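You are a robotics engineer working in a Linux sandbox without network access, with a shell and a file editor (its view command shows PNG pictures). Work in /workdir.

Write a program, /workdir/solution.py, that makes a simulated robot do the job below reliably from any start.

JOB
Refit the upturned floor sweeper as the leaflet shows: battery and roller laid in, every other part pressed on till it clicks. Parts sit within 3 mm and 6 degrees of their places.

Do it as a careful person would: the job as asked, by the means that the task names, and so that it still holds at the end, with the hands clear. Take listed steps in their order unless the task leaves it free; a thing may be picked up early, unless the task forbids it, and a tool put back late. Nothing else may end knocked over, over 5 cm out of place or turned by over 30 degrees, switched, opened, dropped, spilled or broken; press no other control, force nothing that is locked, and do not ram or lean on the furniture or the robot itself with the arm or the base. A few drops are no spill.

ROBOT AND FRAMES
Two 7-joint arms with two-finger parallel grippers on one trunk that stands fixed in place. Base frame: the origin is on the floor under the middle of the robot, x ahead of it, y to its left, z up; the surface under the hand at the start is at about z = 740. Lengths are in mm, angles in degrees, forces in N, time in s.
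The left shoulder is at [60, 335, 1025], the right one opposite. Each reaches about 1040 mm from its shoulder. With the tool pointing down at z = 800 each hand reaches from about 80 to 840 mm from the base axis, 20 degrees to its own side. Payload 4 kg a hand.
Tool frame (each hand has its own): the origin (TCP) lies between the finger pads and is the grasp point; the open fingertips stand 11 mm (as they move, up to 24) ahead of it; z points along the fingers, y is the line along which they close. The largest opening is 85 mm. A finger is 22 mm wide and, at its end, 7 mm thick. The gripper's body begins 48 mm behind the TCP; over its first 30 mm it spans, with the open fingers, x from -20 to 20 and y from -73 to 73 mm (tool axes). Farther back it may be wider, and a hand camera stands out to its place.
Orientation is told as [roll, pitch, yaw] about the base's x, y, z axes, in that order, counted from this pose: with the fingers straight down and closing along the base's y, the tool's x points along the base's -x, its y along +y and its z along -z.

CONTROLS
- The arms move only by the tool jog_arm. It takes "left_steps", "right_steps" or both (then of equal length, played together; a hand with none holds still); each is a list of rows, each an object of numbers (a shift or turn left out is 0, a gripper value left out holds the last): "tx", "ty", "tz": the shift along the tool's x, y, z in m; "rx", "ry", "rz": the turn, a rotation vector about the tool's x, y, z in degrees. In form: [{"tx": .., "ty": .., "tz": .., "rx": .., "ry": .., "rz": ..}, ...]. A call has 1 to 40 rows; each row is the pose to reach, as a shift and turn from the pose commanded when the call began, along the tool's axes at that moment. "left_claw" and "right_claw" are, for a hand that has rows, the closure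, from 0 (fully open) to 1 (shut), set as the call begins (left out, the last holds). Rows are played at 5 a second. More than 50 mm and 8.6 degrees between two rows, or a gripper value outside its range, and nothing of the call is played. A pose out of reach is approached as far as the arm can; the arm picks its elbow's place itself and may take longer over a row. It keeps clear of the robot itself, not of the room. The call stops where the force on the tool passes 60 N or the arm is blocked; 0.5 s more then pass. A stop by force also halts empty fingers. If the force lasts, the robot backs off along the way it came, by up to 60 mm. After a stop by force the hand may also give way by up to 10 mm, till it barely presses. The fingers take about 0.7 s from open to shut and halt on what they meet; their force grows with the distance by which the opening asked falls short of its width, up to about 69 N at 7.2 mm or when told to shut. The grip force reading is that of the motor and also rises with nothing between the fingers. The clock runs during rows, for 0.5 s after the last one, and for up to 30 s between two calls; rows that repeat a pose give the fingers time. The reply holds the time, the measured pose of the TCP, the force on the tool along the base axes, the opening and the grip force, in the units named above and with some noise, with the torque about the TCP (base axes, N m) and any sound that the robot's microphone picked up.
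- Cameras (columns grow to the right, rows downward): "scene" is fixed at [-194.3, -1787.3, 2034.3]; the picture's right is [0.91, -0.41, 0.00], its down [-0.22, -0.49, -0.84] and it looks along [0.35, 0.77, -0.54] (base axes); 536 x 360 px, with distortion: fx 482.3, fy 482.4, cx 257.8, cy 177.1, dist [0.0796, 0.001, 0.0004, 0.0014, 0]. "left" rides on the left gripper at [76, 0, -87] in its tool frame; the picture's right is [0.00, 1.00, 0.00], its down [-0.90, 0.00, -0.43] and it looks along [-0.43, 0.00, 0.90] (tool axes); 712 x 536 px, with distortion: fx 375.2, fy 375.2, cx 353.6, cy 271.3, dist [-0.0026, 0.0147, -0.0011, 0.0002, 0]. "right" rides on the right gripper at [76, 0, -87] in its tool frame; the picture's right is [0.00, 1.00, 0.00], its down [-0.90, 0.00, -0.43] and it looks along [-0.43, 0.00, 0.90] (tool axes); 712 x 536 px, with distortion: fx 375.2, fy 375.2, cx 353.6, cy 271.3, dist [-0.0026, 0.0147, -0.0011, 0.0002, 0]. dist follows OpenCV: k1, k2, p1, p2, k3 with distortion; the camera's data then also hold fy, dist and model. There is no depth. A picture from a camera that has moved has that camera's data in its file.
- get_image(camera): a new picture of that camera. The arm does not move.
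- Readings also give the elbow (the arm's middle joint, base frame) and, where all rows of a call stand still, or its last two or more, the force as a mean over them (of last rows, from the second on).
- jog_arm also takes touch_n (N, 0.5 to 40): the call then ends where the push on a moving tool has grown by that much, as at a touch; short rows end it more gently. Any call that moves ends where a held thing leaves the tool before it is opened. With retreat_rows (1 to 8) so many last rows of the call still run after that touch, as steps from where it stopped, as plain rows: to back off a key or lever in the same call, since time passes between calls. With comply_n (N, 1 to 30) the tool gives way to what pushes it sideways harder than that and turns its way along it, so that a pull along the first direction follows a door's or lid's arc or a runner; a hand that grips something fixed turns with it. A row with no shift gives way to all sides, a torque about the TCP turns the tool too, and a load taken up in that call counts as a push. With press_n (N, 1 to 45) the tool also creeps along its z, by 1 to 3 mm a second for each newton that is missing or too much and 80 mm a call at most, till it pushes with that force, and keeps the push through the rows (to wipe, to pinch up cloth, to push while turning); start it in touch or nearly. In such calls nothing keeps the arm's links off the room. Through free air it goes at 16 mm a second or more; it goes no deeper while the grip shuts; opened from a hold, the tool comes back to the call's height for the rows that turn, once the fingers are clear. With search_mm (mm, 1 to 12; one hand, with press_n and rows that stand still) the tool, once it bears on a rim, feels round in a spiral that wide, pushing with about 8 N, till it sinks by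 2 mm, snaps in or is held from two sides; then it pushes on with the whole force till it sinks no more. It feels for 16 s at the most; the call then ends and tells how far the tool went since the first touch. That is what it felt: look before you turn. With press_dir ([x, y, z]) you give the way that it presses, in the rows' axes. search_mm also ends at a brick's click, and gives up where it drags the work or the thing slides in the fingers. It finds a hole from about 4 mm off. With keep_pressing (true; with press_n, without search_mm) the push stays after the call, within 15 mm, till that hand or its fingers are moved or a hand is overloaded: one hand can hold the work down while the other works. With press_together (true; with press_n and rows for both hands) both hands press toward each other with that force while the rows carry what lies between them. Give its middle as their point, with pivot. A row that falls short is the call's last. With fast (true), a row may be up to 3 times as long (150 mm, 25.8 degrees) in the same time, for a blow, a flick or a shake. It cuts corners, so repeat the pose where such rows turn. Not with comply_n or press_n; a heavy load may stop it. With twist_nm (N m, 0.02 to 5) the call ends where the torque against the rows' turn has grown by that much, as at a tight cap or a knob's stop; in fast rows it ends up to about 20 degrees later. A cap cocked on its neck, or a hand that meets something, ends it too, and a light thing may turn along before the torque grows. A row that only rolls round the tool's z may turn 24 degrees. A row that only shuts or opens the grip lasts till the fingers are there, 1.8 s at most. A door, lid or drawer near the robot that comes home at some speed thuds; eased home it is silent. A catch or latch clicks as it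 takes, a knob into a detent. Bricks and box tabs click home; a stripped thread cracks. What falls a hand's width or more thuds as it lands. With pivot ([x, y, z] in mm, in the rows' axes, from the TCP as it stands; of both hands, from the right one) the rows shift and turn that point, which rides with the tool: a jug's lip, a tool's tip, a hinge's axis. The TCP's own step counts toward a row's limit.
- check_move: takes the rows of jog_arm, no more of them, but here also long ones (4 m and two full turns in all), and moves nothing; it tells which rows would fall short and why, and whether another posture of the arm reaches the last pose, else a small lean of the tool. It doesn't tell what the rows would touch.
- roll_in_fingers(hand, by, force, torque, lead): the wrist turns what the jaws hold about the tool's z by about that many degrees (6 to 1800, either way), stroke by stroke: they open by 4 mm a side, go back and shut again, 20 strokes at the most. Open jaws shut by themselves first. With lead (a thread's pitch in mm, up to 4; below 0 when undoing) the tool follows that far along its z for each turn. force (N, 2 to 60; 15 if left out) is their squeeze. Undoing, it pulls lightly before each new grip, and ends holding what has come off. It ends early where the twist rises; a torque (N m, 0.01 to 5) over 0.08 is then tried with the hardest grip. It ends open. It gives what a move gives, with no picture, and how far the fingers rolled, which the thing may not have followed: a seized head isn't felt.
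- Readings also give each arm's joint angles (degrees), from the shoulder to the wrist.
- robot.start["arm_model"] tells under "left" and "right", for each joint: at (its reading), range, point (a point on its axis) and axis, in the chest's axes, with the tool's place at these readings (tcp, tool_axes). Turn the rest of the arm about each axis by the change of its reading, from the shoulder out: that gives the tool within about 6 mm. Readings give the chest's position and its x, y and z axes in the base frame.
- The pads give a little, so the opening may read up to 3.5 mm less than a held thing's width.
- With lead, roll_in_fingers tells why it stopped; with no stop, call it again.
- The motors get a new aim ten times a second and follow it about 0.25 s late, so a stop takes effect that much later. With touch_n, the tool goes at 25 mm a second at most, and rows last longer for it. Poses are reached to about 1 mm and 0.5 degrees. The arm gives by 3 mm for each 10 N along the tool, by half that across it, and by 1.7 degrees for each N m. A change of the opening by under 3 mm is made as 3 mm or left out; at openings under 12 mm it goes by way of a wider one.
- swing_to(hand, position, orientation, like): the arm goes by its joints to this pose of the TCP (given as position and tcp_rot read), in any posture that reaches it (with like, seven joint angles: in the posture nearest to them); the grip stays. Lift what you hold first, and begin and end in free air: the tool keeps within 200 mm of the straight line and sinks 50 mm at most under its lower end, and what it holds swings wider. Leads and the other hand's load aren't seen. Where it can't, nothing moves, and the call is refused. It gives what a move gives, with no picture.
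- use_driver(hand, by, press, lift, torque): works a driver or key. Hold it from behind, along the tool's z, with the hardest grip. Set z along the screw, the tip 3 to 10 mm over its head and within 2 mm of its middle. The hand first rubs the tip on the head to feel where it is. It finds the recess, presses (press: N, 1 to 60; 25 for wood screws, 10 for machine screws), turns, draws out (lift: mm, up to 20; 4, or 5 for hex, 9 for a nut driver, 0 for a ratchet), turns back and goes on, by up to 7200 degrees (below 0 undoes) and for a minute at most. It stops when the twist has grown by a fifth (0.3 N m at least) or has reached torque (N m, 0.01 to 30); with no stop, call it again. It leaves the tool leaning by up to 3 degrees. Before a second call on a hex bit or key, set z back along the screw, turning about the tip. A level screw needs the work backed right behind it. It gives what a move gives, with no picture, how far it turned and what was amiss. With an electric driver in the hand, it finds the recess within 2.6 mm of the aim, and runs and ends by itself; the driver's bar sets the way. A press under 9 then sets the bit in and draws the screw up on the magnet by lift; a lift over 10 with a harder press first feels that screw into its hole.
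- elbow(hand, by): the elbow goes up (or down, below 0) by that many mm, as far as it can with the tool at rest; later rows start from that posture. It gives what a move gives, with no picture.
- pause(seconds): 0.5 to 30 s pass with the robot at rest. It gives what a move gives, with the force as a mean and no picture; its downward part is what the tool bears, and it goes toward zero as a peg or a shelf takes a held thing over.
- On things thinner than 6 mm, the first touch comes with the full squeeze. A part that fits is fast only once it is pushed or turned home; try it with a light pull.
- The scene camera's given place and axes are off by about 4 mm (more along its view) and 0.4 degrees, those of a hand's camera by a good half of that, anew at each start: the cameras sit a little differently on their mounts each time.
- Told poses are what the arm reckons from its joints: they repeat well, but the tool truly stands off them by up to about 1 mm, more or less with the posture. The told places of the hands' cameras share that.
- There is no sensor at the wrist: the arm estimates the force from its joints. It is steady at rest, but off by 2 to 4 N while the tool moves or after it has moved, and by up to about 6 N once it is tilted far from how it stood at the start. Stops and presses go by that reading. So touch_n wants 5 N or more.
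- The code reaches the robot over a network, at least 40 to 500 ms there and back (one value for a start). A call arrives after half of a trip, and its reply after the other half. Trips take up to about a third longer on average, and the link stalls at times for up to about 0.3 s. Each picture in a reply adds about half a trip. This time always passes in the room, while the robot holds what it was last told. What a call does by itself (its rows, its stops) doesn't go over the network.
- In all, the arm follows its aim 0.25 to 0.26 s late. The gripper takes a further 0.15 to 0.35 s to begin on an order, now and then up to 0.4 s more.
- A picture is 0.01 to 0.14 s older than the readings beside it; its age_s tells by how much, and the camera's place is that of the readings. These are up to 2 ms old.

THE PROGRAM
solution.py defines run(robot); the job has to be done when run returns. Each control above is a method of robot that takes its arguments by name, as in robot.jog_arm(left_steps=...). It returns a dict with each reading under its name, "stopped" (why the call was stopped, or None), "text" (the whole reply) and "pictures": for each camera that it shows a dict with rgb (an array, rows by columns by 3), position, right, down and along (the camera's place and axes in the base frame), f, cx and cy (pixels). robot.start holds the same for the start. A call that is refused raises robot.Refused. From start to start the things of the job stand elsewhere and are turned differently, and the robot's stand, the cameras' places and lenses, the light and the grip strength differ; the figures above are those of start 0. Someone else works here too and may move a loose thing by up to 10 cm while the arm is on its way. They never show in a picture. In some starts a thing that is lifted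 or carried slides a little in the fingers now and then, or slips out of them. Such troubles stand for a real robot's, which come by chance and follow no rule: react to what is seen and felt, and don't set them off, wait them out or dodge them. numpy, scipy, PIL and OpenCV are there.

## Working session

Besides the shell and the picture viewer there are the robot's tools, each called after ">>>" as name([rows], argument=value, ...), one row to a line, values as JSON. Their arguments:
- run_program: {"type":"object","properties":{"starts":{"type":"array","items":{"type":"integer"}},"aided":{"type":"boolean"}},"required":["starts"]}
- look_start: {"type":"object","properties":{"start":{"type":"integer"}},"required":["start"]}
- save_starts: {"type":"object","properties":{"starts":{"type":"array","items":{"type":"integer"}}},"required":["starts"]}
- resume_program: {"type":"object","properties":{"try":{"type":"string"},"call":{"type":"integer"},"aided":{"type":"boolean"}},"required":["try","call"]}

Start 0 reads:
time: 0.0
left_position: [516.5, 169.1, 1007.8]
left_tcp_rot: [-0.1, 0.2, -0.1]
left_contact_force: [0.0, 0.0, 0.0]
left_moment: [0.0, 0.0, 0.0]
left_width: 85.0
left_finger_force: 0.1
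left_joint angles: [-4.8, 31.2, -40.4, 79.2, 20.0, 76.9, 144.2]
left_elbow: [273.2, 355.0, 1387.1]
right_position: [482.2, -251.3, 1032.2]
right_tcp_rot: [-0.1, 0.0, -0.1]
right_contact_force: [0.0, 0.0, 0.0]
right_moment: [0.0, 0.0, 0.0]
right_width: 85.0
right_finger_force: 0.1
right_joint angles: [-31.5, 32.9, -69.9, 86.6, 31.1, 82.2, 140.1]
right_elbow: [246.0, -455.1, 1381.0]
chest position: [-0.3, 0.0, 1024.9]
chest axes: [[1.0, 0.0004, 0.0], [-0.0004, 1.0, 0.0], [0.0, 0.0, 1.0]]
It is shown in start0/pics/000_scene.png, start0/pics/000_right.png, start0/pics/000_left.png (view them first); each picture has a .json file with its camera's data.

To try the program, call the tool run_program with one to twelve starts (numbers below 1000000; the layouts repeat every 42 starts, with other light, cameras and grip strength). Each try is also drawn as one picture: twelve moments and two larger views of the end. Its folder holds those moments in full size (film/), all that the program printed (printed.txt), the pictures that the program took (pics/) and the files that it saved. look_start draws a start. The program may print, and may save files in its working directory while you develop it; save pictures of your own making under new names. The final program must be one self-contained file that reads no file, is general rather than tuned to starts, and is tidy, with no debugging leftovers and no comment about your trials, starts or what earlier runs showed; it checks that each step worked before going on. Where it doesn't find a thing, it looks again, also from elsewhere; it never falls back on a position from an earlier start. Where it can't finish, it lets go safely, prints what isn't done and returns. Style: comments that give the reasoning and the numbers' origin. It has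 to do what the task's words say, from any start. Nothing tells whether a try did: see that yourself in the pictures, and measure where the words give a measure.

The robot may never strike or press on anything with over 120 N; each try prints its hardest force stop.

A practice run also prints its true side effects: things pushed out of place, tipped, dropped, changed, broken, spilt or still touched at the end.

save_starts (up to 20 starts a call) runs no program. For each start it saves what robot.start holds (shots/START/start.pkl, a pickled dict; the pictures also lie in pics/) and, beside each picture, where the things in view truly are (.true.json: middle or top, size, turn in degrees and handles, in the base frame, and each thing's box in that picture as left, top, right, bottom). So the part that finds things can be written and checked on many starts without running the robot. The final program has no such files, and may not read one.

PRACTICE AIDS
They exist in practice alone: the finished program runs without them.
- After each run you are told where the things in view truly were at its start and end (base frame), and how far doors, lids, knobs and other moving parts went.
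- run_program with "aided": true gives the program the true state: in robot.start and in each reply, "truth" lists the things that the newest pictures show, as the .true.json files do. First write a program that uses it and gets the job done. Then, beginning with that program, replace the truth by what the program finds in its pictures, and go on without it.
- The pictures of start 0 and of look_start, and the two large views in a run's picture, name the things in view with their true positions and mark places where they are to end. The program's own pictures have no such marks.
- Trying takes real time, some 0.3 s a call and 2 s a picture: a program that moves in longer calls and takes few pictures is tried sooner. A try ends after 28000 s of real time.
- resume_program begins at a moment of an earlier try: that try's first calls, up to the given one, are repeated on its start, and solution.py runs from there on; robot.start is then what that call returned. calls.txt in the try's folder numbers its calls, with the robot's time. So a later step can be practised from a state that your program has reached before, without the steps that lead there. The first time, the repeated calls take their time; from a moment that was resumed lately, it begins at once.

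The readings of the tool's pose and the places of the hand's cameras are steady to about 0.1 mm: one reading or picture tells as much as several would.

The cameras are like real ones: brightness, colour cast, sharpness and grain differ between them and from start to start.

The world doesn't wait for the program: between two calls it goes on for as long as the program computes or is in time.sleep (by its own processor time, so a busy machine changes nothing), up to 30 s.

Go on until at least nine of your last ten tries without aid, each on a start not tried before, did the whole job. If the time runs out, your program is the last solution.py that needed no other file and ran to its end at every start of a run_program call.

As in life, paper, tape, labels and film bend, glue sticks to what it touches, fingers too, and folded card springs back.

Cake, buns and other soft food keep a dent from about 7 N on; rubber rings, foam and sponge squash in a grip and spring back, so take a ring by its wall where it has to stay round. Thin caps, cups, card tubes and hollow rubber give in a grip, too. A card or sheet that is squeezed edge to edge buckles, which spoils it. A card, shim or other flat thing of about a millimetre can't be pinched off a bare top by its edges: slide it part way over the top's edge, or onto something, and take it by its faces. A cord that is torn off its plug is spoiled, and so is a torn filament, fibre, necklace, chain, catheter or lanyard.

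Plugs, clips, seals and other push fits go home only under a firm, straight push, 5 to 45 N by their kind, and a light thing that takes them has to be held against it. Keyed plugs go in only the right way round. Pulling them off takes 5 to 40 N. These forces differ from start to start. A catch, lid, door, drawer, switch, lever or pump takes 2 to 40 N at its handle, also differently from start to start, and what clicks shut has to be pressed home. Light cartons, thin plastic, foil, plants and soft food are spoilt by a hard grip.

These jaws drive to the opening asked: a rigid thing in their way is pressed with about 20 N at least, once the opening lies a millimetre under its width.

```bash
cd /workdir; ls -laR . | head -50; cat start0/pics/*.json; nproc; free -g; python3 -c "import cv2, scipy, numpy; print(cv2.__version__, scipy.__version__, numpy.__version__)"
```

```text
.:
total 16
drwxr-xr-x  4 agent agent 4096 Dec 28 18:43 .
drwxr-xr-x 22 root  root  4096 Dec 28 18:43 ..
drwxr-xr-x  2 agent agent 4096 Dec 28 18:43 pics
drwxr-xr-x  3 agent agent 4096 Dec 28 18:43 start0

./pics:
total 8
drwxr-xr-x 2 agent agent 4096 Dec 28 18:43 .
drwxr-xr-x 4 agent agent 4096 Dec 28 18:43 ..

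./start0:
total 12
drwxr-xr-x 3 agent agent 4096 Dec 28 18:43 .
drwxr-xr-x 4 agent agent 4096 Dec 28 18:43 ..
drwxr-xr-x 2 agent agent 4096 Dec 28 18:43 pics

./start0/pics:
total 1268
drwxr-xr-x 2 agent agent   4096 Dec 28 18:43 .
drwxr-xr-x 3 agent agent   4096 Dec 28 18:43 ..
-rw-r--r-- 1 agent agent    272 Jan  1  1970 000_left.json
-rw-r--r-- 1 agent agent 443553 Jan  1  1970 000_left.png
-rw-r--r-- 1 agent agent    271 Jan  1  1970 000_right.json
-rw-r--r-- 1 agent agent 507710 Jan  1  1970 000_right.png
-rw-r--r-- 1 agent agent    272 Jan  1  1970 000_scene.json
-rw-r--r-- 1 agent agent 322296 Jan  1  1970 000_scene.png
{"position": [440.9, 169.2, 1094.5], "right": [0.0008, 1.0, -0.0011], "down": [0.9043, -0.0003, 0.427], "along": [0.427, -0.0014, -0.9043], "f": 375.2, "cx": 353.6, "cy": 271.3, "fy": 375.2, "dist": [-0.0026, 0.0147, -0.0011, 0.0002, 0], "model": "radial", "age_s": 0.072}{"position": [406.7, -250.8, 1118.9], "right": [0.0001, 1.0, -0.0003], "down": [0.9029, 0.0, 0.4299], "along": [0.4299, -0.0004, -0.9029], "f": 375.2, "cx": 353.6, "cy": 271.3, "fy": 375.2, "dist": [-0.0026, 0.0147, -0.0011, 0.0002, 0], "model": "radial", "age_s": 0.098}{"position": [-194.3, -1787.3, 2034.3], "right": [0.911, -0.4124, 0.0], "down": [-0.2207, -0.4875, -0.8448], "along": [0.3484, 0.7696, -0.5351], "f": 482.3, "cx": 257.8, "cy": 177.1, "fy": 482.4, "dist": [0.0796, 0.001, 0.0004, 0.0014, 0], "model": "radial", "age_s": 0.1}2
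               total        used        free      shared  buff/cache   available
Mem:               3           0           3           0           0           3
Swap:              0           0           0
4.12.0 1.16.1 2.3.5
```

View /workdir/start0/pics/000_scene.png

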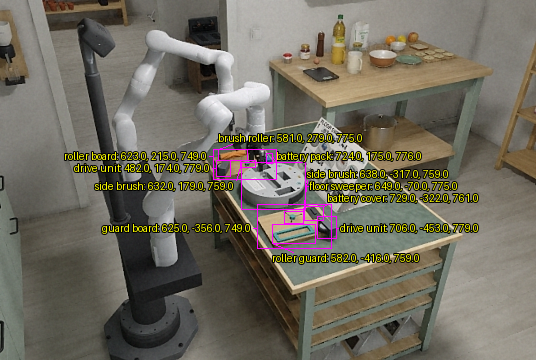

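View /workdir/start0/pics/000_right.png

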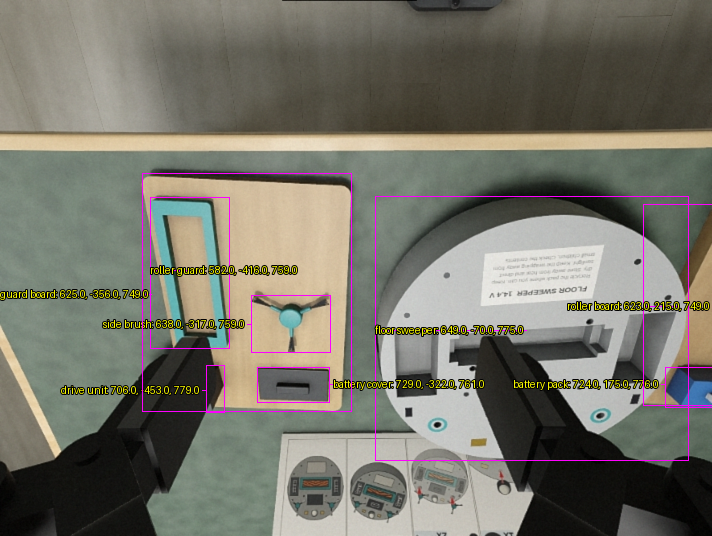

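View /workdir/start0/pics/000_left.png

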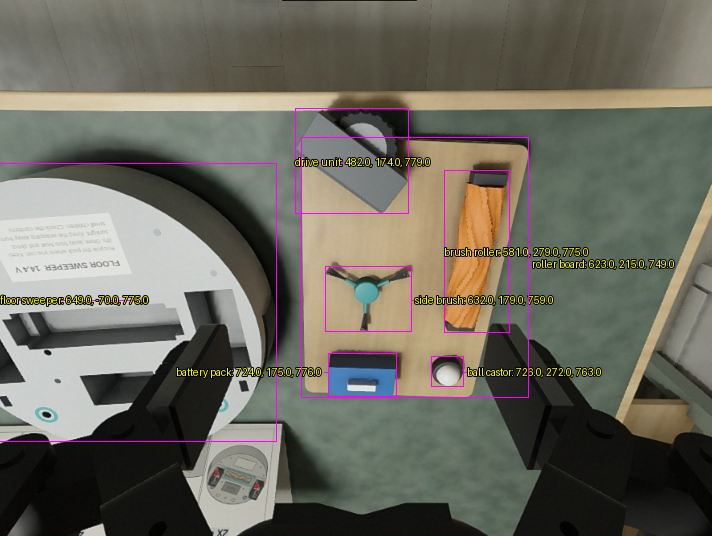

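>>> save_starts(starts=[0,1,2,3,4,5,6,7,8,9,10,11,12,13,14,15,16,17,18,19])

```text
shots/0: start.pkl, pics/000_scene.true.json, pics/000_right.true.json, pics/000_left.true.json
shots/1: start.pkl, pics/000_scene.true.json, pics/000_right.true.json, pics/000_left.true.json
shots/2: start.pkl, pics/000_scene.true.json, pics/000_right.true.json, pics/000_left.true.json
shots/3: start.pkl, pics/000_scene.true.json, pics/000_right.true.json, pics/000_left.true.json
shots/4: start.pkl, pics/000_scene.true.json, pics/000_right.true.json, pics/000_left.true.json
shots/5: start.pkl, pics/000_scene.true.json, pics/000_right.true.json, pics/000_left.true.json
shots/6: start.pkl, pics/000_scene.true.json, pics/000_right.true.json, pics/000_left.true.json
shots/7: start.pkl, pics/000_scene.true.json, pics/000_right.true.json, pics/000_left.true.json
shots/8: start.pkl, pics/000_scene.true.json, pics/000_right.true.json, pics/000_left.true.json
shots/9: start.pkl, pics/000_scene.true.json, pics/000_right.true.json, pics/000_left.true.json
shots/10: start.pkl, pics/000_scene.true.json, pics/000_right.true.json, pics/000_left.true.json
shots/11: start.pkl, pics/000_scene.true.json, pics/000_right.true.json, pics/000_left.true.json
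shots/12: start.pkl, pics/000_scene.true.json, pics/000_right.true.json, pics/000_left.true.json
shots/13: start.pkl, pics/000_scene.true.json, pics/000_right.true.json, pics/000_left.true.json
shots/14: start.pkl, pics/000_scene.true.json, pics/000_right.true.json, pics/000_left.true.json
shots/15: start.pkl, pics/000_scene.true.json, pics/000_right.true.json, pics/000_left.true.json
shots/16: start.pkl, pics/000_scene.true.json, pics/000_right.true.json, pics/000_left.true.json
shots/17: start.pkl, pics/000_scene.true.json, pics/000_right.true.json, pics/000_left.true.json
shots/18: start.pkl, pics/000_scene.true.json, pics/000_right.true.json, pics/000_left.true.json
shots/19: start.pkl, pics/000_scene.true.json, pics/000_right.true.json, pics/000_left.true.json
```

>>> look_start(start=1)

```text
time: 0.0
left_position: [496.7, 221.5, 1048.1]
left_tcp_rot: [0.0, -0.1, 0.1]
left_contact_force: [0.0, 0.0, 0.0]
left_moment: [0.0, 0.0, 0.0]
left_width: 85.1
left_finger_force: 0.0
left_joint angles: [-24.0, 33.1, -65.8, 80.5, 30.0, 85.2, 139.4]
left_elbow: [261.8, 429.8, 1379.9]
right_position: [432.6, -156.1, 1056.6]
right_tcp_rot: [0.0, 0.0, 0.1]
right_contact_force: [0.0, 0.0, 0.0]
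right_moment: [0.0, 0.0, 0.0]
right_width: 85.1
right_finger_force: 0.0
right_joint angles: [-6.1, 19.2, -43.1, 86.8, 13.2, 79.2, 142.1]
right_elbow: [192.9, -351.1, 1423.9]
chest position: [0.0, -0.1, 1024.9]
chest axes: [[1.0, 0.0, 0.0], [0.0, 1.0, 0.0], [0.0, 0.0, 1.0]]
pictures: runs/002_start1/pics/000_scene.png, runs/002_start1/pics/000_right.png, runs/002_start1/pics/000_left.png
```

```bash
cd /workdir; ls -R shots/0; for c in scene right left; do echo $c; cat shots/0/pics/000_$c.true.json; echo; done; python3 -c "
import pickle
d=pickle.load(open('shots/0/start.pkl','rb'))
for k,v in d.items():
    if k=='pictures':
        for c,p in v.items(): print(c,{a:(b if a!='rgb' else b.shape) for a,b in p.items()})
    else: print(k,repr(v))
"
```

```text
shots/0:
pics
start.pkl

shots/0/pics:
000_left.json
000_left.png
000_left.true.json
000_right.json
000_right.png
000_right.true.json
000_scene.json
000_scene.png
000_scene.true.json
scene
{"time_s": 0.0, "things": [{"name": "floor sweeper", "centre": [649.0, -70.0, 775.0], "size": [300.0, 300.0, 70.0], "yaw": -86.0, "tilt": 0, "foot_top_z": [740.0, 810.0], "box": [241, 162, 305, 209]}, {"name": "battery pack", "centre": [724.0, 175.0, 776.0], "size": [72.0, 38.0, 36.0], "yaw": -93.0, "tilt": 0, "foot_top_z": [758.0, 794.0], "box": [266, 153, 272, 163]}, {"name": "brush roller", "centre": [581.0, 279.0, 775.0], "size": [158.0, 33.0, 33.0], "yaw": -3.0, "tilt": 0, "foot_top_z": [758.0, 791.0], "box": [218, 149, 247, 160]}, {"name": "battery cover", "centre": [729.0, -322.0, 761.0], "size": [86.0, 50.0, 19.0], "yaw": -93.0, "tilt": 0, "foot_top_z": [752.0, 771.0], "box": [304, 206, 323, 220]}, {"name": "roller guard", "centre": [582.0, -416.0, 759.0], "size": [170.0, 57.0, 16.0], "yaw": -3.0, "tilt": 0, "foot_top_z": [751.0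, 767.0], "box": [272, 224, 315, 243]}, {"name": "drive unit", "centre": [482.0, 174.0, 779.0], "size": [42.0, 86.0, 61.0], "yaw": -161.0, "tilt": 90, "foot_top_z": [758.0, 800.0], "box": [216, 160, 230, 176]}, {"name": "side brush", "centre": [632.0, 179.0, 759.0], "size": [82.0, 71.0, 23.0], "yaw": -93.0, "tilt": 0, "foot_top_z": [748.0, 771.0], "box": [240, 160, 255, 167]}, {"name": "drive unit", "centre": [706.0, -453.0, 779.0], "size": [42.0, 86.0, 61.0], "yaw": -110.0, "tilt": 90, "foot_top_z": [758.0, 800.0], "box": [317, 216, 336, 238]}, {"name": "side brush", "centre": [638.0, -317.0, 759.0], "size": [82.0, 71.0, 23.0], "yaw": -93.0, "tilt": 0, "foot_top_z": [748.0, 771.0], "box": [284, 211, 303, 223]}, {"name": "ball castor", "centre": [726.0, 272.0, 763.0], "size": [34.0, 34.0, 38.0], "yaw": -93.0, "tilt": 0, "foot_top_z": [744.0, 782.0]}, {"name": "roller board", "centre": [623.0, 215.0, 749.0], "size": [200.0, 290.0, 18.0], "yaw": -93.0, "tilt": 0, "foot_top_z": [740.0, 758.0], "box": [213, 149, 276, 179]}, {"name": "guard board", "centre": [625.0, -356.0, 749.0], "size": [200.0, 290.0, 18.0], "yaw": -93.0, "tilt": 0, "foot_top_z": [740.0, 758.0], "box": [257, 204, 331, 248]}]}
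right
{"time_s": 0.0, "things": [{"name": "floor sweeper", "centre": [649.0, -70.0, 775.0], "size": [300.0, 300.0, 70.0], "yaw": -86.0, "tilt": 0, "foot_top_z": [740.0, 810.0], "box": [375, 196, 688, 460]}, {"name": "battery pack", "centre": [724.0, 175.0, 776.0], "size": [72.0, 38.0, 36.0], "yaw": -93.0, "tilt": 0, "foot_top_z": [758.0, 794.0], "box": [665, 367, 715, 407]}, {"name": "brush roller", "centre": [581.0, 279.0, 775.0], "size": [158.0, 33.0, 33.0], "yaw": -3.0, "tilt": 0, "foot_top_z": [758.0, 791.0]}, {"name": "battery cover", "centre": [729.0, -322.0, 761.0], "size": [86.0, 50.0, 19.0], "yaw": -93.0, "tilt": 0, "foot_top_z": [752.0, 771.0], "box": [257, 367, 329, 402]}, {"name": "roller guard", "centre": [582.0, -416.0, 759.0], "size": [170.0, 57.0, 16.0], "yaw": -3.0, "tilt": 0, "foot_top_z": [751.0, 767.0], "box": [150, 197, 229, 348]}, {"name": "drive unit", "centre": [482.0, 174.0, 779.0], "size": [42.0, 86.0, 61.0], "yaw": -161.0, "tilt": 90, "foot_top_z": [758.0, 800.0]}, {"name": "side brush", "centre": [632.0, 179.0, 759.0], "size": [82.0, 71.0, 23.0], "yaw": -93.0, "tilt": 0, "foot_top_z": [748.0, 771.0]}, {"name": "drive unit", "centre": [706.0, -453.0, 779.0], "size": [42.0, 86.0, 61.0], "yaw": -110.0, "tilt": 90, "foot_top_z": [758.0, 800.0], "box": [206, 365, 224, 412]}, {"name": "side brush", "centre": [638.0, -317.0, 759.0], "size": [82.0, 71.0, 23.0], "yaw": -93.0, "tilt": 0, "foot_top_z": [748.0, 771.0], "box": [251, 295, 330, 352]}, {"name": "ball castor", "centre": [726.0, 272.0, 763.0], "size": [34.0, 34.0, 38.0], "yaw": -93.0, "tilt": 0, "foot_top_z": [744.0, 782.0]}, {"name": "roller board", "centre": [623.0, 215.0, 749.0], "size": [200.0, 290.0, 18.0], "yaw": -93.0, "tilt": 0, "foot_top_z": [740.0, 758.0], "box": [643, 204, 715, 405]},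 {"name": "guard board", "centre": [625.0, -356.0, 749.0], "size": [200.0, 290.0, 18.0], "yaw": -93.0, "tilt": 0, "foot_top_z": [740.0, 758.0], "box": [142, 173, 351, 411]}]}
left
{"time_s": 0.0, "things": [{"name": "floor sweeper", "centre": [649.0, -70.0, 775.0], "size": [300.0, 300.0, 70.0], "yaw": -86.0, "tilt": 0, "foot_top_z": [740.0, 810.0], "box": [-8, 163, 276, 441]}, {"name": "battery pack", "centre": [724.0, 175.0, 776.0], "size": [72.0, 38.0, 36.0], "yaw": -93.0, "tilt": 0, "foot_top_z": [758.0, 794.0], "box": [328, 353, 396, 396]}, {"name": "brush roller", "centre": [581.0, 279.0, 775.0], "size": [158.0, 33.0, 33.0], "yaw": -3.0, "tilt": 0, "foot_top_z": [758.0, 791.0], "box": [444, 170, 509, 332]}, {"name": "battery cover", "centre": [729.0, -322.0, 761.0], "size": [86.0, 50.0, 19.0], "yaw": -93.0, "tilt": 0, "foot_top_z": [752.0, 771.0]}, {"name": "roller guard", "centre": [582.0, -416.0, 759.0], "size": [170.0, 57.0, 16.0], "yaw": -3.0, "tilt": 0, "foot_top_z": [751.0, 767.0]}, {"name": "drive unit", "centre": [482.0, 174.0, 779.0], "size": [42.0, 86.0, 61.0], "yaw": -161.0, "tilt": 90, "foot_top_z": [758.0, 800.0], "box": [295, 108, 408, 213]}, {"name": "side brush", "centre": [632.0, 179.0, 759.0], "size": [82.0, 71.0, 23.0], "yaw": -93.0, "tilt": 0, "foot_top_z": [748.0, 771.0], "box": [325, 266, 411, 331]}, {"name": "drive unit", "centre": [706.0, -453.0, 779.0], "size": [42.0, 86.0, 61.0], "yaw": -110.0, "tilt": 90, "foot_top_z": [758.0, 800.0]}, {"name": "side brush", "centre": [638.0, -317.0, 759.0], "size": [82.0, 71.0, 23.0], "yaw": -93.0, "tilt": 0, "foot_top_z": [748.0, 771.0]}, {"name": "ball castor", "centre": [726.0, 272.0, 763.0], "size": [34.0, 34.0, 38.0], "yaw": -93.0, "tilt": 0, "foot_top_z": [744.0, 782.0], "box": [431, 356, 463, 386]},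 {"name": "roller board", "centre": [623.0, 215.0, 749.0], "size": [200.0, 290.0, 18.0], "yaw": -93.0, "tilt": 0, "foot_top_z": [740.0, 758.0], "box": [301, 137, 528, 397]}, {"name": "guard board", "centre": [625.0, -356.0, 749.0], "size": [200.0, 290.0, 18.0], "yaw": -93.0, "tilt": 0, "foot_top_z": [740.0, 758.0]}]}
stopped None
text 'time: 0.0\nleft_position: [516.5, 169.1, 1007.8]\nleft_tcp_rot: [-0.1, 0.2, -0.1]\nleft_contact_force: [0.0, 0.0, 0.0]\nleft_moment: [0.0, 0.0, 0.0]\nleft_width: 85.0\nleft_finger_force: 0.1\nleft_joint angles: [-4.8, 31.2, -40.4, 79.2, 20.0, 76.9, 144.2]\nleft_elbow: [273.2, 355.0, 1387.1]\nright_position: [482.2, -251.3, 1032.2]\nright_tcp_rot: [-0.1, 0.0, -0.1]\nright_contact_force: [0.0, 0.0, 0.0]\nright_moment: [0.0, 0.0, 0.0]\nright_width: 85.0\nright_finger_force: 0.1\nright_joint angles: [-31.5, 32.9, -69.9, 86.6, 31.1, 82.2, 140.1]\nright_elbow: [246.0, -455.1, 1381.0]\nchest position: [-0.3, 0.0, 1024.9]\nchest axes: [[1.0, 0.0004, 0.0], [-0.0004, 1.0, 0.0], [0.0, 0.0, 1.0]]'
time 0.0
left_position [516.5, 169.1, 1007.8]
left_tcp_rot [-0.1, 0.2, -0.1]
left_contact_force [0.0, 0.0, 0.0]
left_moment [0.0, 0.0, 0.0]
left_width 85.0
left_finger_force 0.1
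left_joint angles [-4.8, 31.2, -40.4, 79.2, 20.0, 76.9, 144.2]
left_elbow [273.2, 355.0, 1387.1]
right_position [482.2, -251.3, 1032.2]
right_tcp_rot [-0.1, 0.0, -0.1]
right_contact_force [0.0, 0.0, 0.0]
right_moment [0.0, 0.0, 0.0]
right_width 85.0
right_finger_force 0.1
right_joint angles [-31.5, 32.9, -69.9, 86.6, 31.1, 82.2, 140.1]
right_elbow [246.0, -455.1, 1381.0]
chest position [-0.3, 0.0, 1024.9]
chest axes [[1.0, 0.0004, 0.0], [-0.0004, 1.0, 0.0], [0.0, 0.0, 1.0]]
scene {'position': array([ -194.3, -1787.3,  2034.3]), 'right': array([ 0.911 , -0.4124,  0.    ]), 'down': array([-0.2207, -0.4875, -0.8448]), 'along': array([ 0.3484,  0.7696, -0.5351]), 'f': 482.3, 'cx': 257.8, 'cy': 177.1, 'fy': 482.4, 'dist': array([0.0796, 0.001 , 0.0004, 0.0014, 0.    ]), 'model': 'radial', 'age_s': 0.1, 'rgb': (360, 536, 3)}
right {'position': array([ 406.7, -250.8, 1118.9]), 'right': array([ 1.e-04,  1.e+00, -3.e-04]), 'down': array([0.9029, 0.    , 0.4299]), 'along': array([ 4.299e-01, -4.000e-04, -9.029e-01]), 'f': 375.2, 'cx': 353.6, 'cy': 271.3, 'fy': 375.2, 'dist': array([-0.0026,  0.0147, -0.0011,  0.0002,  0.    ]), 'model': 'radial', 'age_s': 0.098, 'rgb': (536, 712, 3)}
left {'position': array([ 440.9,  169.2, 1094.5]), 'right': array([ 8.0e-04,  1.0e+00, -1.1e-03]), 'down': array([ 9.043e-01, -3.000e-04,  4.270e-01]), 'along': array([ 0.427 , -0.0014, -0.9043]), 'f': 375.2, 'cx': 353.6, 'cy': 271.3, 'fy': 375.2, 'dist': array([-0.0026,  0.0147, -0.0011,  0.0002,  0.    ]), 'model': 'radial', 'age_s': 0.072, 'rgb': (536, 712, 3)}
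arm_model {'left': {'at': [-4.85, 31.22, -40.43, 79.22, 20.0, 76.92, 144.18], 'range': [[-175.0, 175.0], [-126.0, 126.0], [-175.0, 175.0], [2.0, 145.0], [-175.0, 175.0], [-117.0, 117.0], [-175.0, 175.0]], 'point': [[60.0, 330.0, -128.4], [59.5, 335.4, 0.0], [167.7, 350.9, 179.9], [273.2, 355.0, 362.0], [434.3, 230.5, 316.6], [517.6, 169.8, 292.5], [517.0, 169.3, 125.1]], 'axis': [[0.0, 0.0, -1.0], [-0.0845, 0.9964, 0.0], [0.5165, 0.0438, 0.8551], [0.4882, 0.8054, -0.3362], [0.7877, -0.5725, -0.2277], [0.5873, 0.8094, -0.0034], [-0.0031, -0.0019, -1.0]], 'slides': [False, False, False, False, False, False, False], 'tcp': [516.6, 169.0, -17.0], 'tool_axes': [[-1.0, 0.0025, 0.0031], [0.0025, 1.0, -0.0019], [-0.0031, -0.0019, -1.0]]}, 'right': {'at': [-31.46, 32.91, -69.95, 86.62, 31.07, 82.17, 140.15], 'range': [[-175.0, 175.0], [-126.0, 126.0], [-175.0, 175.0], [2.0, 145.0], [-175.0, 175.0], [-117.0, 117.0], [-175.0, 175.0]], 'point': [[60.0, -330.0, -128.4], [57.2, -334.6, 0.0], [151.4, -399.7, 176.6], [245.7, -454.8, 356.5], [401.4, -318.4, 331.3], [482.0, -251.1, 316.8], [481.9, -251.2, 149.4]], 'axis': [[0.0, 0.0, 1.0], [0.5219, 0.853, 0.0], [-0.4635, 0.2836, -0.8395], [-0.4938, 0.704, 0.5104], [-0.7618, -0.6333, 0.1364], [-0.6394, 0.7689, -0.001], [-0.0005, 0.0009, 1.0]], 'slides': [False, False, False, False, False, False, False], 'tcp': [482.0, -251.3, 7.3], 'tool_axes': [[-1.0, 0.0019, -0.0005], [0.0019, 1.0, -0.0009], [0.0005, -0.0009, -1.0]]}}
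```

>>> save_starts(starts=[20,21,22,23,24,25,26,27,28,29,30,31])

```text
shots/20: start.pkl, pics/000_scene.true.json, pics/000_right.true.json, pics/000_left.true.json
shots/21: start.pkl, pics/000_scene.true.json, pics/000_right.true.json, pics/000_left.true.json
shots/22: start.pkl, pics/000_scene.true.json, pics/000_right.true.json, pics/000_left.true.json
shots/23: start.pkl, pics/000_scene.true.json, pics/000_right.true.json, pics/000_left.true.json
shots/24: start.pkl, pics/000_scene.true.json, pics/000_right.true.json, pics/000_left.true.json
shots/25: start.pkl, pics/000_scene.true.json, pics/000_right.true.json, pics/000_left.true.json
shots/26: start.pkl, pics/000_scene.true.json, pics/000_right.true.json, pics/000_left.true.json
shots/27: start.pkl, pics/000_scene.true.json, pics/000_right.true.json, pics/000_left.true.json
shots/28: start.pkl, pics/000_scene.true.json, pics/000_right.true.json, pics/000_left.true.json
shots/29: start.pkl, pics/000_scene.true.json, pics/000_right.true.json, pics/000_left.true.json
shots/30: start.pkl, pics/000_scene.true.json, pics/000_right.true.json, pics/000_left.true.json
shots/31: start.pkl, pics/000_scene.true.json, pics/000_right.true.json, pics/000_left.true.json
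```

```bash
cd /workdir; mkdir -p dev tmp; cat > dev/tab.py <<'E'
import json,pickle,numpy as np
for s in range(32):
    d=pickle.load(open(f'shots/{s}/start.pkl','rb'))
    T={}
    t=json.load(open(f'shots/{s}/pics/000_scene.true.json'))['things']
    print('---',s,d['left_position'],d['right_position'],d['chest position'])
    for x in t: print('   ',x['name'].ljust(14),x['centre'],x['size'],x['yaw'],x['tilt'],x['foot_top_z'], {k:v for k,v in x.items() if k not in('name','centre','size','yaw','tilt','foot_top_z','box')})
E
python3 dev/tab.py | head -130
python3 - <<'E'
import pickle,numpy as np,cv2
for k in range(4):
    rows=[]
    for s in range(k*4,k*4+4):
        d=pickle.load(open(f'/workdir/shots/{s}/start.pkl','rb'))
        rows.append(np.hstack([d['pictures'][c]['rgb'] for c in('right','left')]))
    cv2.imwrite(f'/workdir/tmp/m{k}.png',np.vstack(rows)[...,::-1])
E
```

```text
--- 0 [516.5, 169.1, 1007.8] [482.2, -251.3, 1032.2] [-0.3, 0.0, 1024.9]
    floor sweeper  [649.0, -70.0, 775.0] [300.0, 300.0, 70.0] -86.0 0 [740.0, 810.0] {}
    battery pack   [724.0, 175.0, 776.0] [72.0, 38.0, 36.0] -93.0 0 [758.0, 794.0] {}
    brush roller   [581.0, 279.0, 775.0] [158.0, 33.0, 33.0] -3.0 0 [758.0, 791.0] {}
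    battery cover  [729.0, -322.0, 761.0] [86.0, 50.0, 19.0] -93.0 0 [752.0, 771.0] {}
    roller guard   [582.0, -416.0, 759.0] [170.0, 57.0, 16.0] -3.0 0 [751.0, 767.0] {}
    drive unit     [482.0, 174.0, 779.0] [42.0, 86.0, 61.0] -161.0 90 [758.0, 800.0] {}
    side brush     [632.0, 179.0, 759.0] [82.0, 71.0, 23.0] -93.0 0 [748.0, 771.0] {}
    drive unit     [706.0, -453.0, 779.0] [42.0, 86.0, 61.0] -110.0 90 [758.0, 800.0] {}
    side brush     [638.0, -317.0, 759.0] [82.0, 71.0, 23.0] -93.0 0 [748.0, 771.0] {}
    ball castor    [726.0, 272.0, 763.0] [34.0, 34.0, 38.0] -93.0 0 [744.0, 782.0] {}
    roller board   [623.0, 215.0, 749.0] [200.0, 290.0, 18.0] -93.0 0 [740.0, 758.0] {}
    guard board    [625.0, -356.0, 749.0] [200.0, 290.0, 18.0] -93.0 0 [740.0, 758.0] {}
--- 1 [496.7, 221.5, 1048.1] [432.6, -156.1, 1056.6] [0.0, -0.1, 1024.9]
    floor sweeper  [517.0, 21.0, 775.0] [300.0, 300.0, 70.0] 100.0 0 [740.0, 810.0] {}
    battery pack   [625.0, 283.0, 776.0] [72.0, 38.0, 36.0] -91.0 0 [758.0, 794.0] {}
    brush roller   [479.0, 383.0, 775.0] [158.0, 33.0, 33.0] -1.0 0 [758.0, 791.0] {}
    battery cover  [632.0, -230.0, 761.0] [86.0, 50.0, 19.0] -90.0 0 [752.0, 771.0] {}
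    roller guard   [564.0, -385.0, 756.0] [170.0, 57.0, 16.0] -27.0 13 [733.0, 779.0] {}
    drive unit     [417.0, 287.0, 788.0] [42.0, 86.0, 61.0] -1.0 0 [758.0, 819.0] {}
    side brush     [532.0, 285.0, 759.0] [82.0, 71.0, 23.0] -91.0 0 [748.0, 771.0] {}
    drive unit     [450.0, -211.0, 779.0] [42.0, 86.0, 61.0] -30.0 90 [758.0, 800.0] {}
    side brush     [541.0, -230.0, 759.0] [82.0, 71.0, 23.0] -90.0 0 [748.0, 771.0] {}
    ball castor    [731.0, 389.0, 757.0] [34.0, 34.0, 38.0] 102.0 136 [728.0, 786.0] {}
    roller board   [522.0, 320.0, 749.0] [200.0, 290.0, 18.0] -91.0 0 [740.0, 758.0] {}
    guard board    [530.0, -270.0, 749.0] [200.0, 290.0, 18.0] -90.0 0 [740.0, 758.0] {}
    sweeper leaflet [831.0, 50.0, 873.0] [420.0, 193.0, 265.0] -97.0 0 [740.0, 1005.0] {}
--- 2 [520.1, 158.0, 1037.6] [434.7, -148.2, 1110.6] [0.1, 0.1, 1024.8]
    floor sweeper  [584.0, -14.0, 775.0] [300.0, 300.0, 70.0] -93.0 0 [740.0, 810.0] {}
    battery pack   [683.0, 225.0, 776.0] [72.0, 38.0, 36.0] -90.0 0 [758.0, 794.0] {}
    brush roller   [488.0, 480.0, 757.0] [158.0, 33.0, 33.0] 174.0 30 [734.0, 779.0] {}
    battery cover  [694.0, -279.0, 761.0] [86.0, 50.0, 19.0] -93.0 0 [752.0, 771.0] {}
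    roller guard   [547.0, -374.0, 759.0] [170.0, 57.0, 16.0] -3.0 0 [751.0, 767.0] {}
    drive unit     [439.0, 261.0, 779.0] [42.0, 86.0, 61.0] 139.0 90 [758.0, 800.0] {}
    side brush     [591.0, 225.0, 759.0] [82.0, 71.0, 23.0] -90.0 0 [748.0, 771.0] {}
    drive unit     [487.0, -268.0, 788.0] [42.0, 86.0, 61.0] -3.0 0 [758.0, 819.0] {}
    side brush     [603.0, -274.0, 759.0] [82.0, 71.0, 23.0] -93.0 0 [748.0, 771.0] {}
    ball castor    [796.0, 326.0, 757.0] [34.0, 34.0, 38.0] 74.0 136 [728.0, 786.0] {}
    roller board   [580.0, 260.0, 749.0] [200.0, 290.0, 18.0] -90.0 0 [740.0, 758.0] {}
    guard board    [590.0, -314.0, 749.0] [200.0, 290.0, 18.0] -93.0 0 [740.0, 758.0] {}
--- 3 [488.6, 238.2, 1051.0] [469.6, -273.3, 1023.1] [-0.0, 0.3, 1025.0]
    floor sweeper  [572.0, -23.0, 775.0] [300.0, 300.0, 70.0] -92.0 0 [740.0, 810.0] {}
    battery pack   [616.0, 217.0, 776.0] [72.0, 38.0, 36.0] -92.0 0 [758.0, 794.0] {}
    brush roller   [487.0, 361.0, 774.0] [158.0, 33.0, 33.0] -103.0 15 [737.0, 811.0] {}
    battery cover  [644.0, -267.0, 761.0] [86.0, 50.0, 19.0] -84.0 0 [752.0, 771.0] {}
    roller guard   [514.0, -383.0, 759.0] [170.0, 57.0, 16.0] 6.0 0 [751.0, 767.0] {}
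    drive unit     [399.0, 223.0, 779.0] [42.0, 86.0, 61.0] 80.0 90 [758.0, 800.0] {}
    side brush     [524.0, 220.0, 759.0] [82.0, 71.0, 23.0] -92.0 0 [748.0, 771.0] {}
    drive unit     [431.0, -279.0, 779.0] [42.0, 86.0, 61.0] -88.0 90 [758.0, 800.0] {}
    side brush     [554.0, -277.0, 759.0] [82.0, 71.0, 23.0] -84.0 0 [748.0, 771.0] {}
    ball castor    [681.0, 421.0, 757.0] [34.0, 34.0, 38.0] -107.0 136 [728.0, 786.0] {}
    guard board    [547.0, -317.0, 749.0] [200.0, 290.0, 18.0] -84.0 0 [740.0, 758.0] {}
    roller board   [514.0, 255.0, 749.0] [200.0, 290.0, 18.0] -92.0 0 [740.0, 758.0] {}
--- 4 [430.2, 162.0, 1053.4] [518.0, -163.5, 1021.7] [-0.1, -0.1, 1024.7]
    floor sweeper  [513.0, 3.0, 775.0] [300.0, 300.0, 70.0] -92.0 0 [740.0, 810.0] {}
    battery pack   [628.0, 274.0, 776.0] [72.0, 38.0, 36.0] -96.0 0 [758.0, 794.0] {}
    brush roller   [615.0, 546.0, 757.0] [158.0, 33.0, 33.0] 141.0 180 [740.0, 773.0] {}
    battery cover  [623.0, -243.0, 761.0] [86.0, 50.0, 19.0] -92.0 0 [752.0, 771.0] {}
    roller guard   [478.0, -341.0, 759.0] [170.0, 57.0, 16.0] -2.0 0 [751.0, 767.0] {}
    drive unit     [389.0, 299.0, 779.0] [42.0, 86.0, 61.0] 149.0 90 [758.0, 800.0] {}
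    side brush     [536.0, 284.0, 759.0] [82.0, 71.0, 23.0] -96.0 0 [748.0, 771.0] {}
    drive unit     [415.0, -238.0, 779.0] [42.0, 86.0, 61.0] 127.0 90 [758.0, 800.0] {}
    side brush     [531.0, -240.0, 759.0] [82.0, 71.0, 23.0] -92.0 0 [748.0, 771.0] {}
    ball castor    [636.0, 371.0, 763.0] [34.0, 34.0, 38.0] -96.0 0 [744.0, 782.0] {}
    guard board    [520.0, -280.0, 749.0] [200.0, 290.0, 18.0] -92.0 0 [740.0, 758.0] {}
    roller board   [530.0, 320.0, 749.0] [200.0, 290.0, 18.0] -96.0 0 [740.0, 758.0] {}
    sweeper leaflet [844.0, 27.0, 873.0] [420.0, 193.0, 265.0] -97.0 0 [740.0, 1005.0] {}
--- 5 [503.5, 204.3, 1045.3] [435.8, -146.8, 1097.3] [-0.1, -0.0, 1024.6]
    floor sweeper  [614.0, 9.0, 775.0] [300.0, 300.0, 70.0] -90.0 0 [740.0, 810.0] {}
    battery pack   [677.0, 266.0, 776.0] [72.0, 38.0, 36.0] -88.0 0 [758.0, 794.0] {}
    brush roller   [551.0, 453.0, 757.0] [158.0, 33.0, 33.0] 179.0 150 [734.0, 779.0] {}
    battery cover  [697.0, -227.0, 761.0] [86.0, 50.0, 19.0] -90.0 0 [752.0, 771.0] {}
    roller guard   [555.0, -329.0, 759.0] [170.0, 57.0, 16.0] 0.0 0 [751.0, 767.0] {}
    drive unit     [473.0, 283.0, 779.0] [42.0, 86.0, 61.0] 93.0 90 [758.0, 800.0] {}
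    side brush     [585.0, 263.0, 759.0] [82.0, 71.0, 23.0] -88.0 0 [748.0, 771.0] {}
    drive unit     [466.0, -231.0, 779.0] [42.0, 86.0, 61.0] 115.0 90 [758.0, 800.0] {}
    side brush     [605.0, -227.0, 759.0] [82.0, 71.0, 23.0] -90.0 0 [748.0, 771.0] {}
    ball castor    [671.0, 363.0, 763.0] [34.0, 34.0, 38.0] -88.0 0 [744.0, 782.0] {}
    roller board   [573.0, 297.0, 749.0] [200.0, 290.0, 18.0] -88.0 0 [740.0, 758.0] {}
    guard board    [595.0, -267.0, 749.0] [200.0, 290.0, 18.0] -90.0 0 [740.0, 758.0] {}
--- 6 [409.5, 209.7, 1079.6] [430.0, -164.8, 1108.0] [-0.1, 0.1, 1024.8]
    floor sweeper  [499.0, 25.0, 775.0] [300.0, 300.0, 70.0] 177.0 0 [740.0, 810.0] {}
    battery pack   [633.0, 275.0, 776.0] [72.0, 38.0, 36.0] -90.0 0 [758.0, 794.0] {}
    brush roller   [419.0, 380.0, 775.0] [158.0, 33.0, 33.0] 76.0 0 [758.0, 791.0] {}
    battery cover  [643.0, -223.0, 761.0] [86.0, 50.0, 19.0] -92.0 0 [752.0, 771.0] {}
    roller guard   [498.0, -321.0, 759.0] [170.0, 57.0, 16.0] -2.0 0 [751.0, 767.0] {}
    drive unit     [405.0, 236.0, 779.0] [42.0, 86.0, 61.0] 173.0 90 [758.0, 800.0] {}
    side brush     [541.0, 275.0, 759.0] [82.0, 71.0, 23.0] -90.0 0 [748.0, 771.0] {}
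    drive unit     [417.0, -246.0, 779.0] [42.0, 86.0, 61.0] 163.0 90 [758.0, 800.0] {}
    side brush     [552.0, -220.0, 759.0] [82.0, 71.0, 23.0] -92.0 0 [748.0, 771.0] {}
    ball castor    [630.0, 372.0, 763.0] [34.0, 34.0, 38.0] -90.0 0 [744.0, 782.0] {}
    roller board   [530.0, 310.0, 749.0] [200.0, 290.0, 18.0] -90.0 0 [740.0, 758.0] {}
    guard board    [540.0, -260.0, 749.0] [200.0, 290.0, 18.0] -92.0 0 [740.0, 758.0] {}
--- 7 [489.1, 237.6, 1013.2] [465.9, -279.8, 1041.2] [-0.0, -0.2, 1024.8]
    floor sweeper  [610.0, -34.0, 775.0] [300.0, 300.0, 70.0] -91.0 0 [740.0, 810.0] {}
    battery pack   [730.0, 218.0, 776.0] [72.0, 38.0, 36.0] -100.0 0 [758.0, 794.0] {}
    brush roller   [617.0, 362.0, 775.0] [158.0, 33.0, 33.0] 174.0 0 [758.0, 791.0] {}
    battery cover  [724.0, -271.0, 761.0] [86.0, 50.0, 19.0] -86.0 0 [752.0, 771.0] {}
    roller guard   [540.0, -425.0, 759.0] [170.0, 57.0, 16.0] 137.0 13 [733.0, 786.0] {}
    drive unit     [519.0, 264.0, 779.0] [42.0, 86.0, 61.0] 102.0 90 [758.0, 800.0] {}
    side brush     [639.0, 234.0, 759.0] [82.0, 71.0, 23.0] -100.0 0 [748.0, 771.0] {}
    drive unit     [490.0, -290.0, 779.0] [42.0, 86.0, 61.0] -176.0 90 [758.0, 800.0] {}
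    side brush     [633.0, -278.0, 759.0] [82.0, 71.0, 23.0] -86.0 0 [748.0, 771.0] {}
    ball castor    [736.0, 360.0, 762.0] [34.0, 34.0, 38.0] 38.0 5 [742.0, 783.0] {}
    roller board   [635.0, 270.0, 749.0] [200.0, 290.0, 18.0] -100.0 0 [740.0, 758.0] {}
    guard board    [625.0, -318.0, 749.0] [200.0, 290.0, 18.0] -86.0 0 [740.0, 758.0] {}
--- 8 [531.3, 439.5, 1052.4] [451.0, -89.3, 1103.9] [0.0, 0.1, 1024.9]
    floor sweeper  [607.0, 109.0, 775.0] [300.0, 300.0, 70.0] -94.0 0 [740.0, 810.0] {}
    battery pack   [671.0, 358.0, 776.0] [72.0, 38.0, 36.0] -94.0 0 [758.0, 794.0] {}
    brush roller   [557.0, 456.0, 775.0] [158.0, 33.0, 33.0] 172.0 0 [758.0, 791.0] {}
    battery cover  [673.0, -143.0, 761.0] [86.0, 50.0, 19.0] -93.0 0 [752.0, 771.0] {}
    roller guard   [526.0, -237.0, 759.0] [170.0, 57.0, 16.0] -3.0 0 [751.0, 767.0] {}
    drive unit     [429.0, 345.0, 779.0] [42.0, 86.0, 61.0] 123.0 90 [758.0, 800.0] {}
    side brush     [579.0, 365.0, 759.0] [82.0, 71.0, 23.0] -94.0 0 [748.0, 771.0] {}
    drive unit     [662.0, -257.0, 779.0] [42.0, 86.0, 61.0] -62.0 90 [758.0, 800.0] {}
    side brush     [582.0, -138.0, 759.0] [82.0, 71.0, 23.0] -93.0 0 [748.0, 771.0] {}
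    ball castor    [675.0, 455.0, 763.0] [34.0, 34.0, 38.0] -94.0 0 [744.0, 782.0] {}
    roller board   [571.0, 400.0, 749.0] [200.0, 290.0, 18.0] -94.0 0 [740.0, 758.0] {}
    guard board    [569.0, -177.0, 749.0] [200.0, 290.0, 18.0] -93.0 0 [740.0, 758.0] {}
--- 9 [494.9, 224.2, 1006.5] [503.8, -204.2, 1037.4] [-0.1, 0.1, 1024.7]
    floor sweeper  [641.0, 8.0, 775.0] [300.0, 300.0, 70.0] -87.0 0 [740.0, 810.0] {}
    battery pack   [730.0, 255.0, 776.0] [72.0, 38.0, 36.0] -100.0 0 [758.0, 794.0] {}
    brush roller   [575.0, 416.0, 775.0] [158.0, 33.0, 33.0] -177.0 0 [758.0, 791.0] {}
    battery cover  [751.0, -230.0, 761.0] [86.0, 50.0, 19.0] -88.0 0 [752.0, 771.0] {}
    roller guard   [613.0, -337.0, 759.0] [170.0, 57.0, 16.0] 2.0 0 [751.0, 767.0] {}
    drive unit     [514.0, 341.0, 779.0] [42.0, 86.0, 61.0] 87.0 90 [758.0, 800.0] {}
    side brush     [639.0, 271.0, 759.0] [82.0, 71.0, 23.0] -100.0 0 [748.0, 771.0] {}
    drive unit     [744.0, -331.0, 779.0] [42.0, 86.0, 61.0] -135.0 90 [758.0, 800.0] {}
    side brush     [660.0, -233.0, 759.0] [82.0, 71.0, 23.0] -88.0 0 [748.0, 771.0] {}
    ball castor    [744.0, 352.0, 763.0] [34.0, 34.0, 38.0] -100.0 0 [744.0, 782.0] {}Traceback (most recent call last):
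  File "/workdir/dev/tab.py", line 7, in <module>
    for x in t: print('   ',x['name'].ljust(14),x['centre'],x['size'],x['yaw'],x['tilt'],x['foot_top_z'], {k:v for k,v in x.items() if k not in('name','centre','size','yaw','tilt','foot_top_z','box')})
                ~~~~~^^^^^^^^^^^^^^^^^^^^^^^^^^^^^^^^^^^^^^^^^^^^^^^^^^^^^^^^^^^^^^^^^^^^^^^^^^^^^^^^^^^^^^^^^^^^^^^^^^^^^^^^^^^^^^^^^^^^^^^^^^^^^^^^^^^^^^^^^^^^^^^^^^^^^^^^^^^^^^^^^^^^^^^^^^^^^^^^^^^^
BrokenPipeError: [Errno 32] Broken pipe
```

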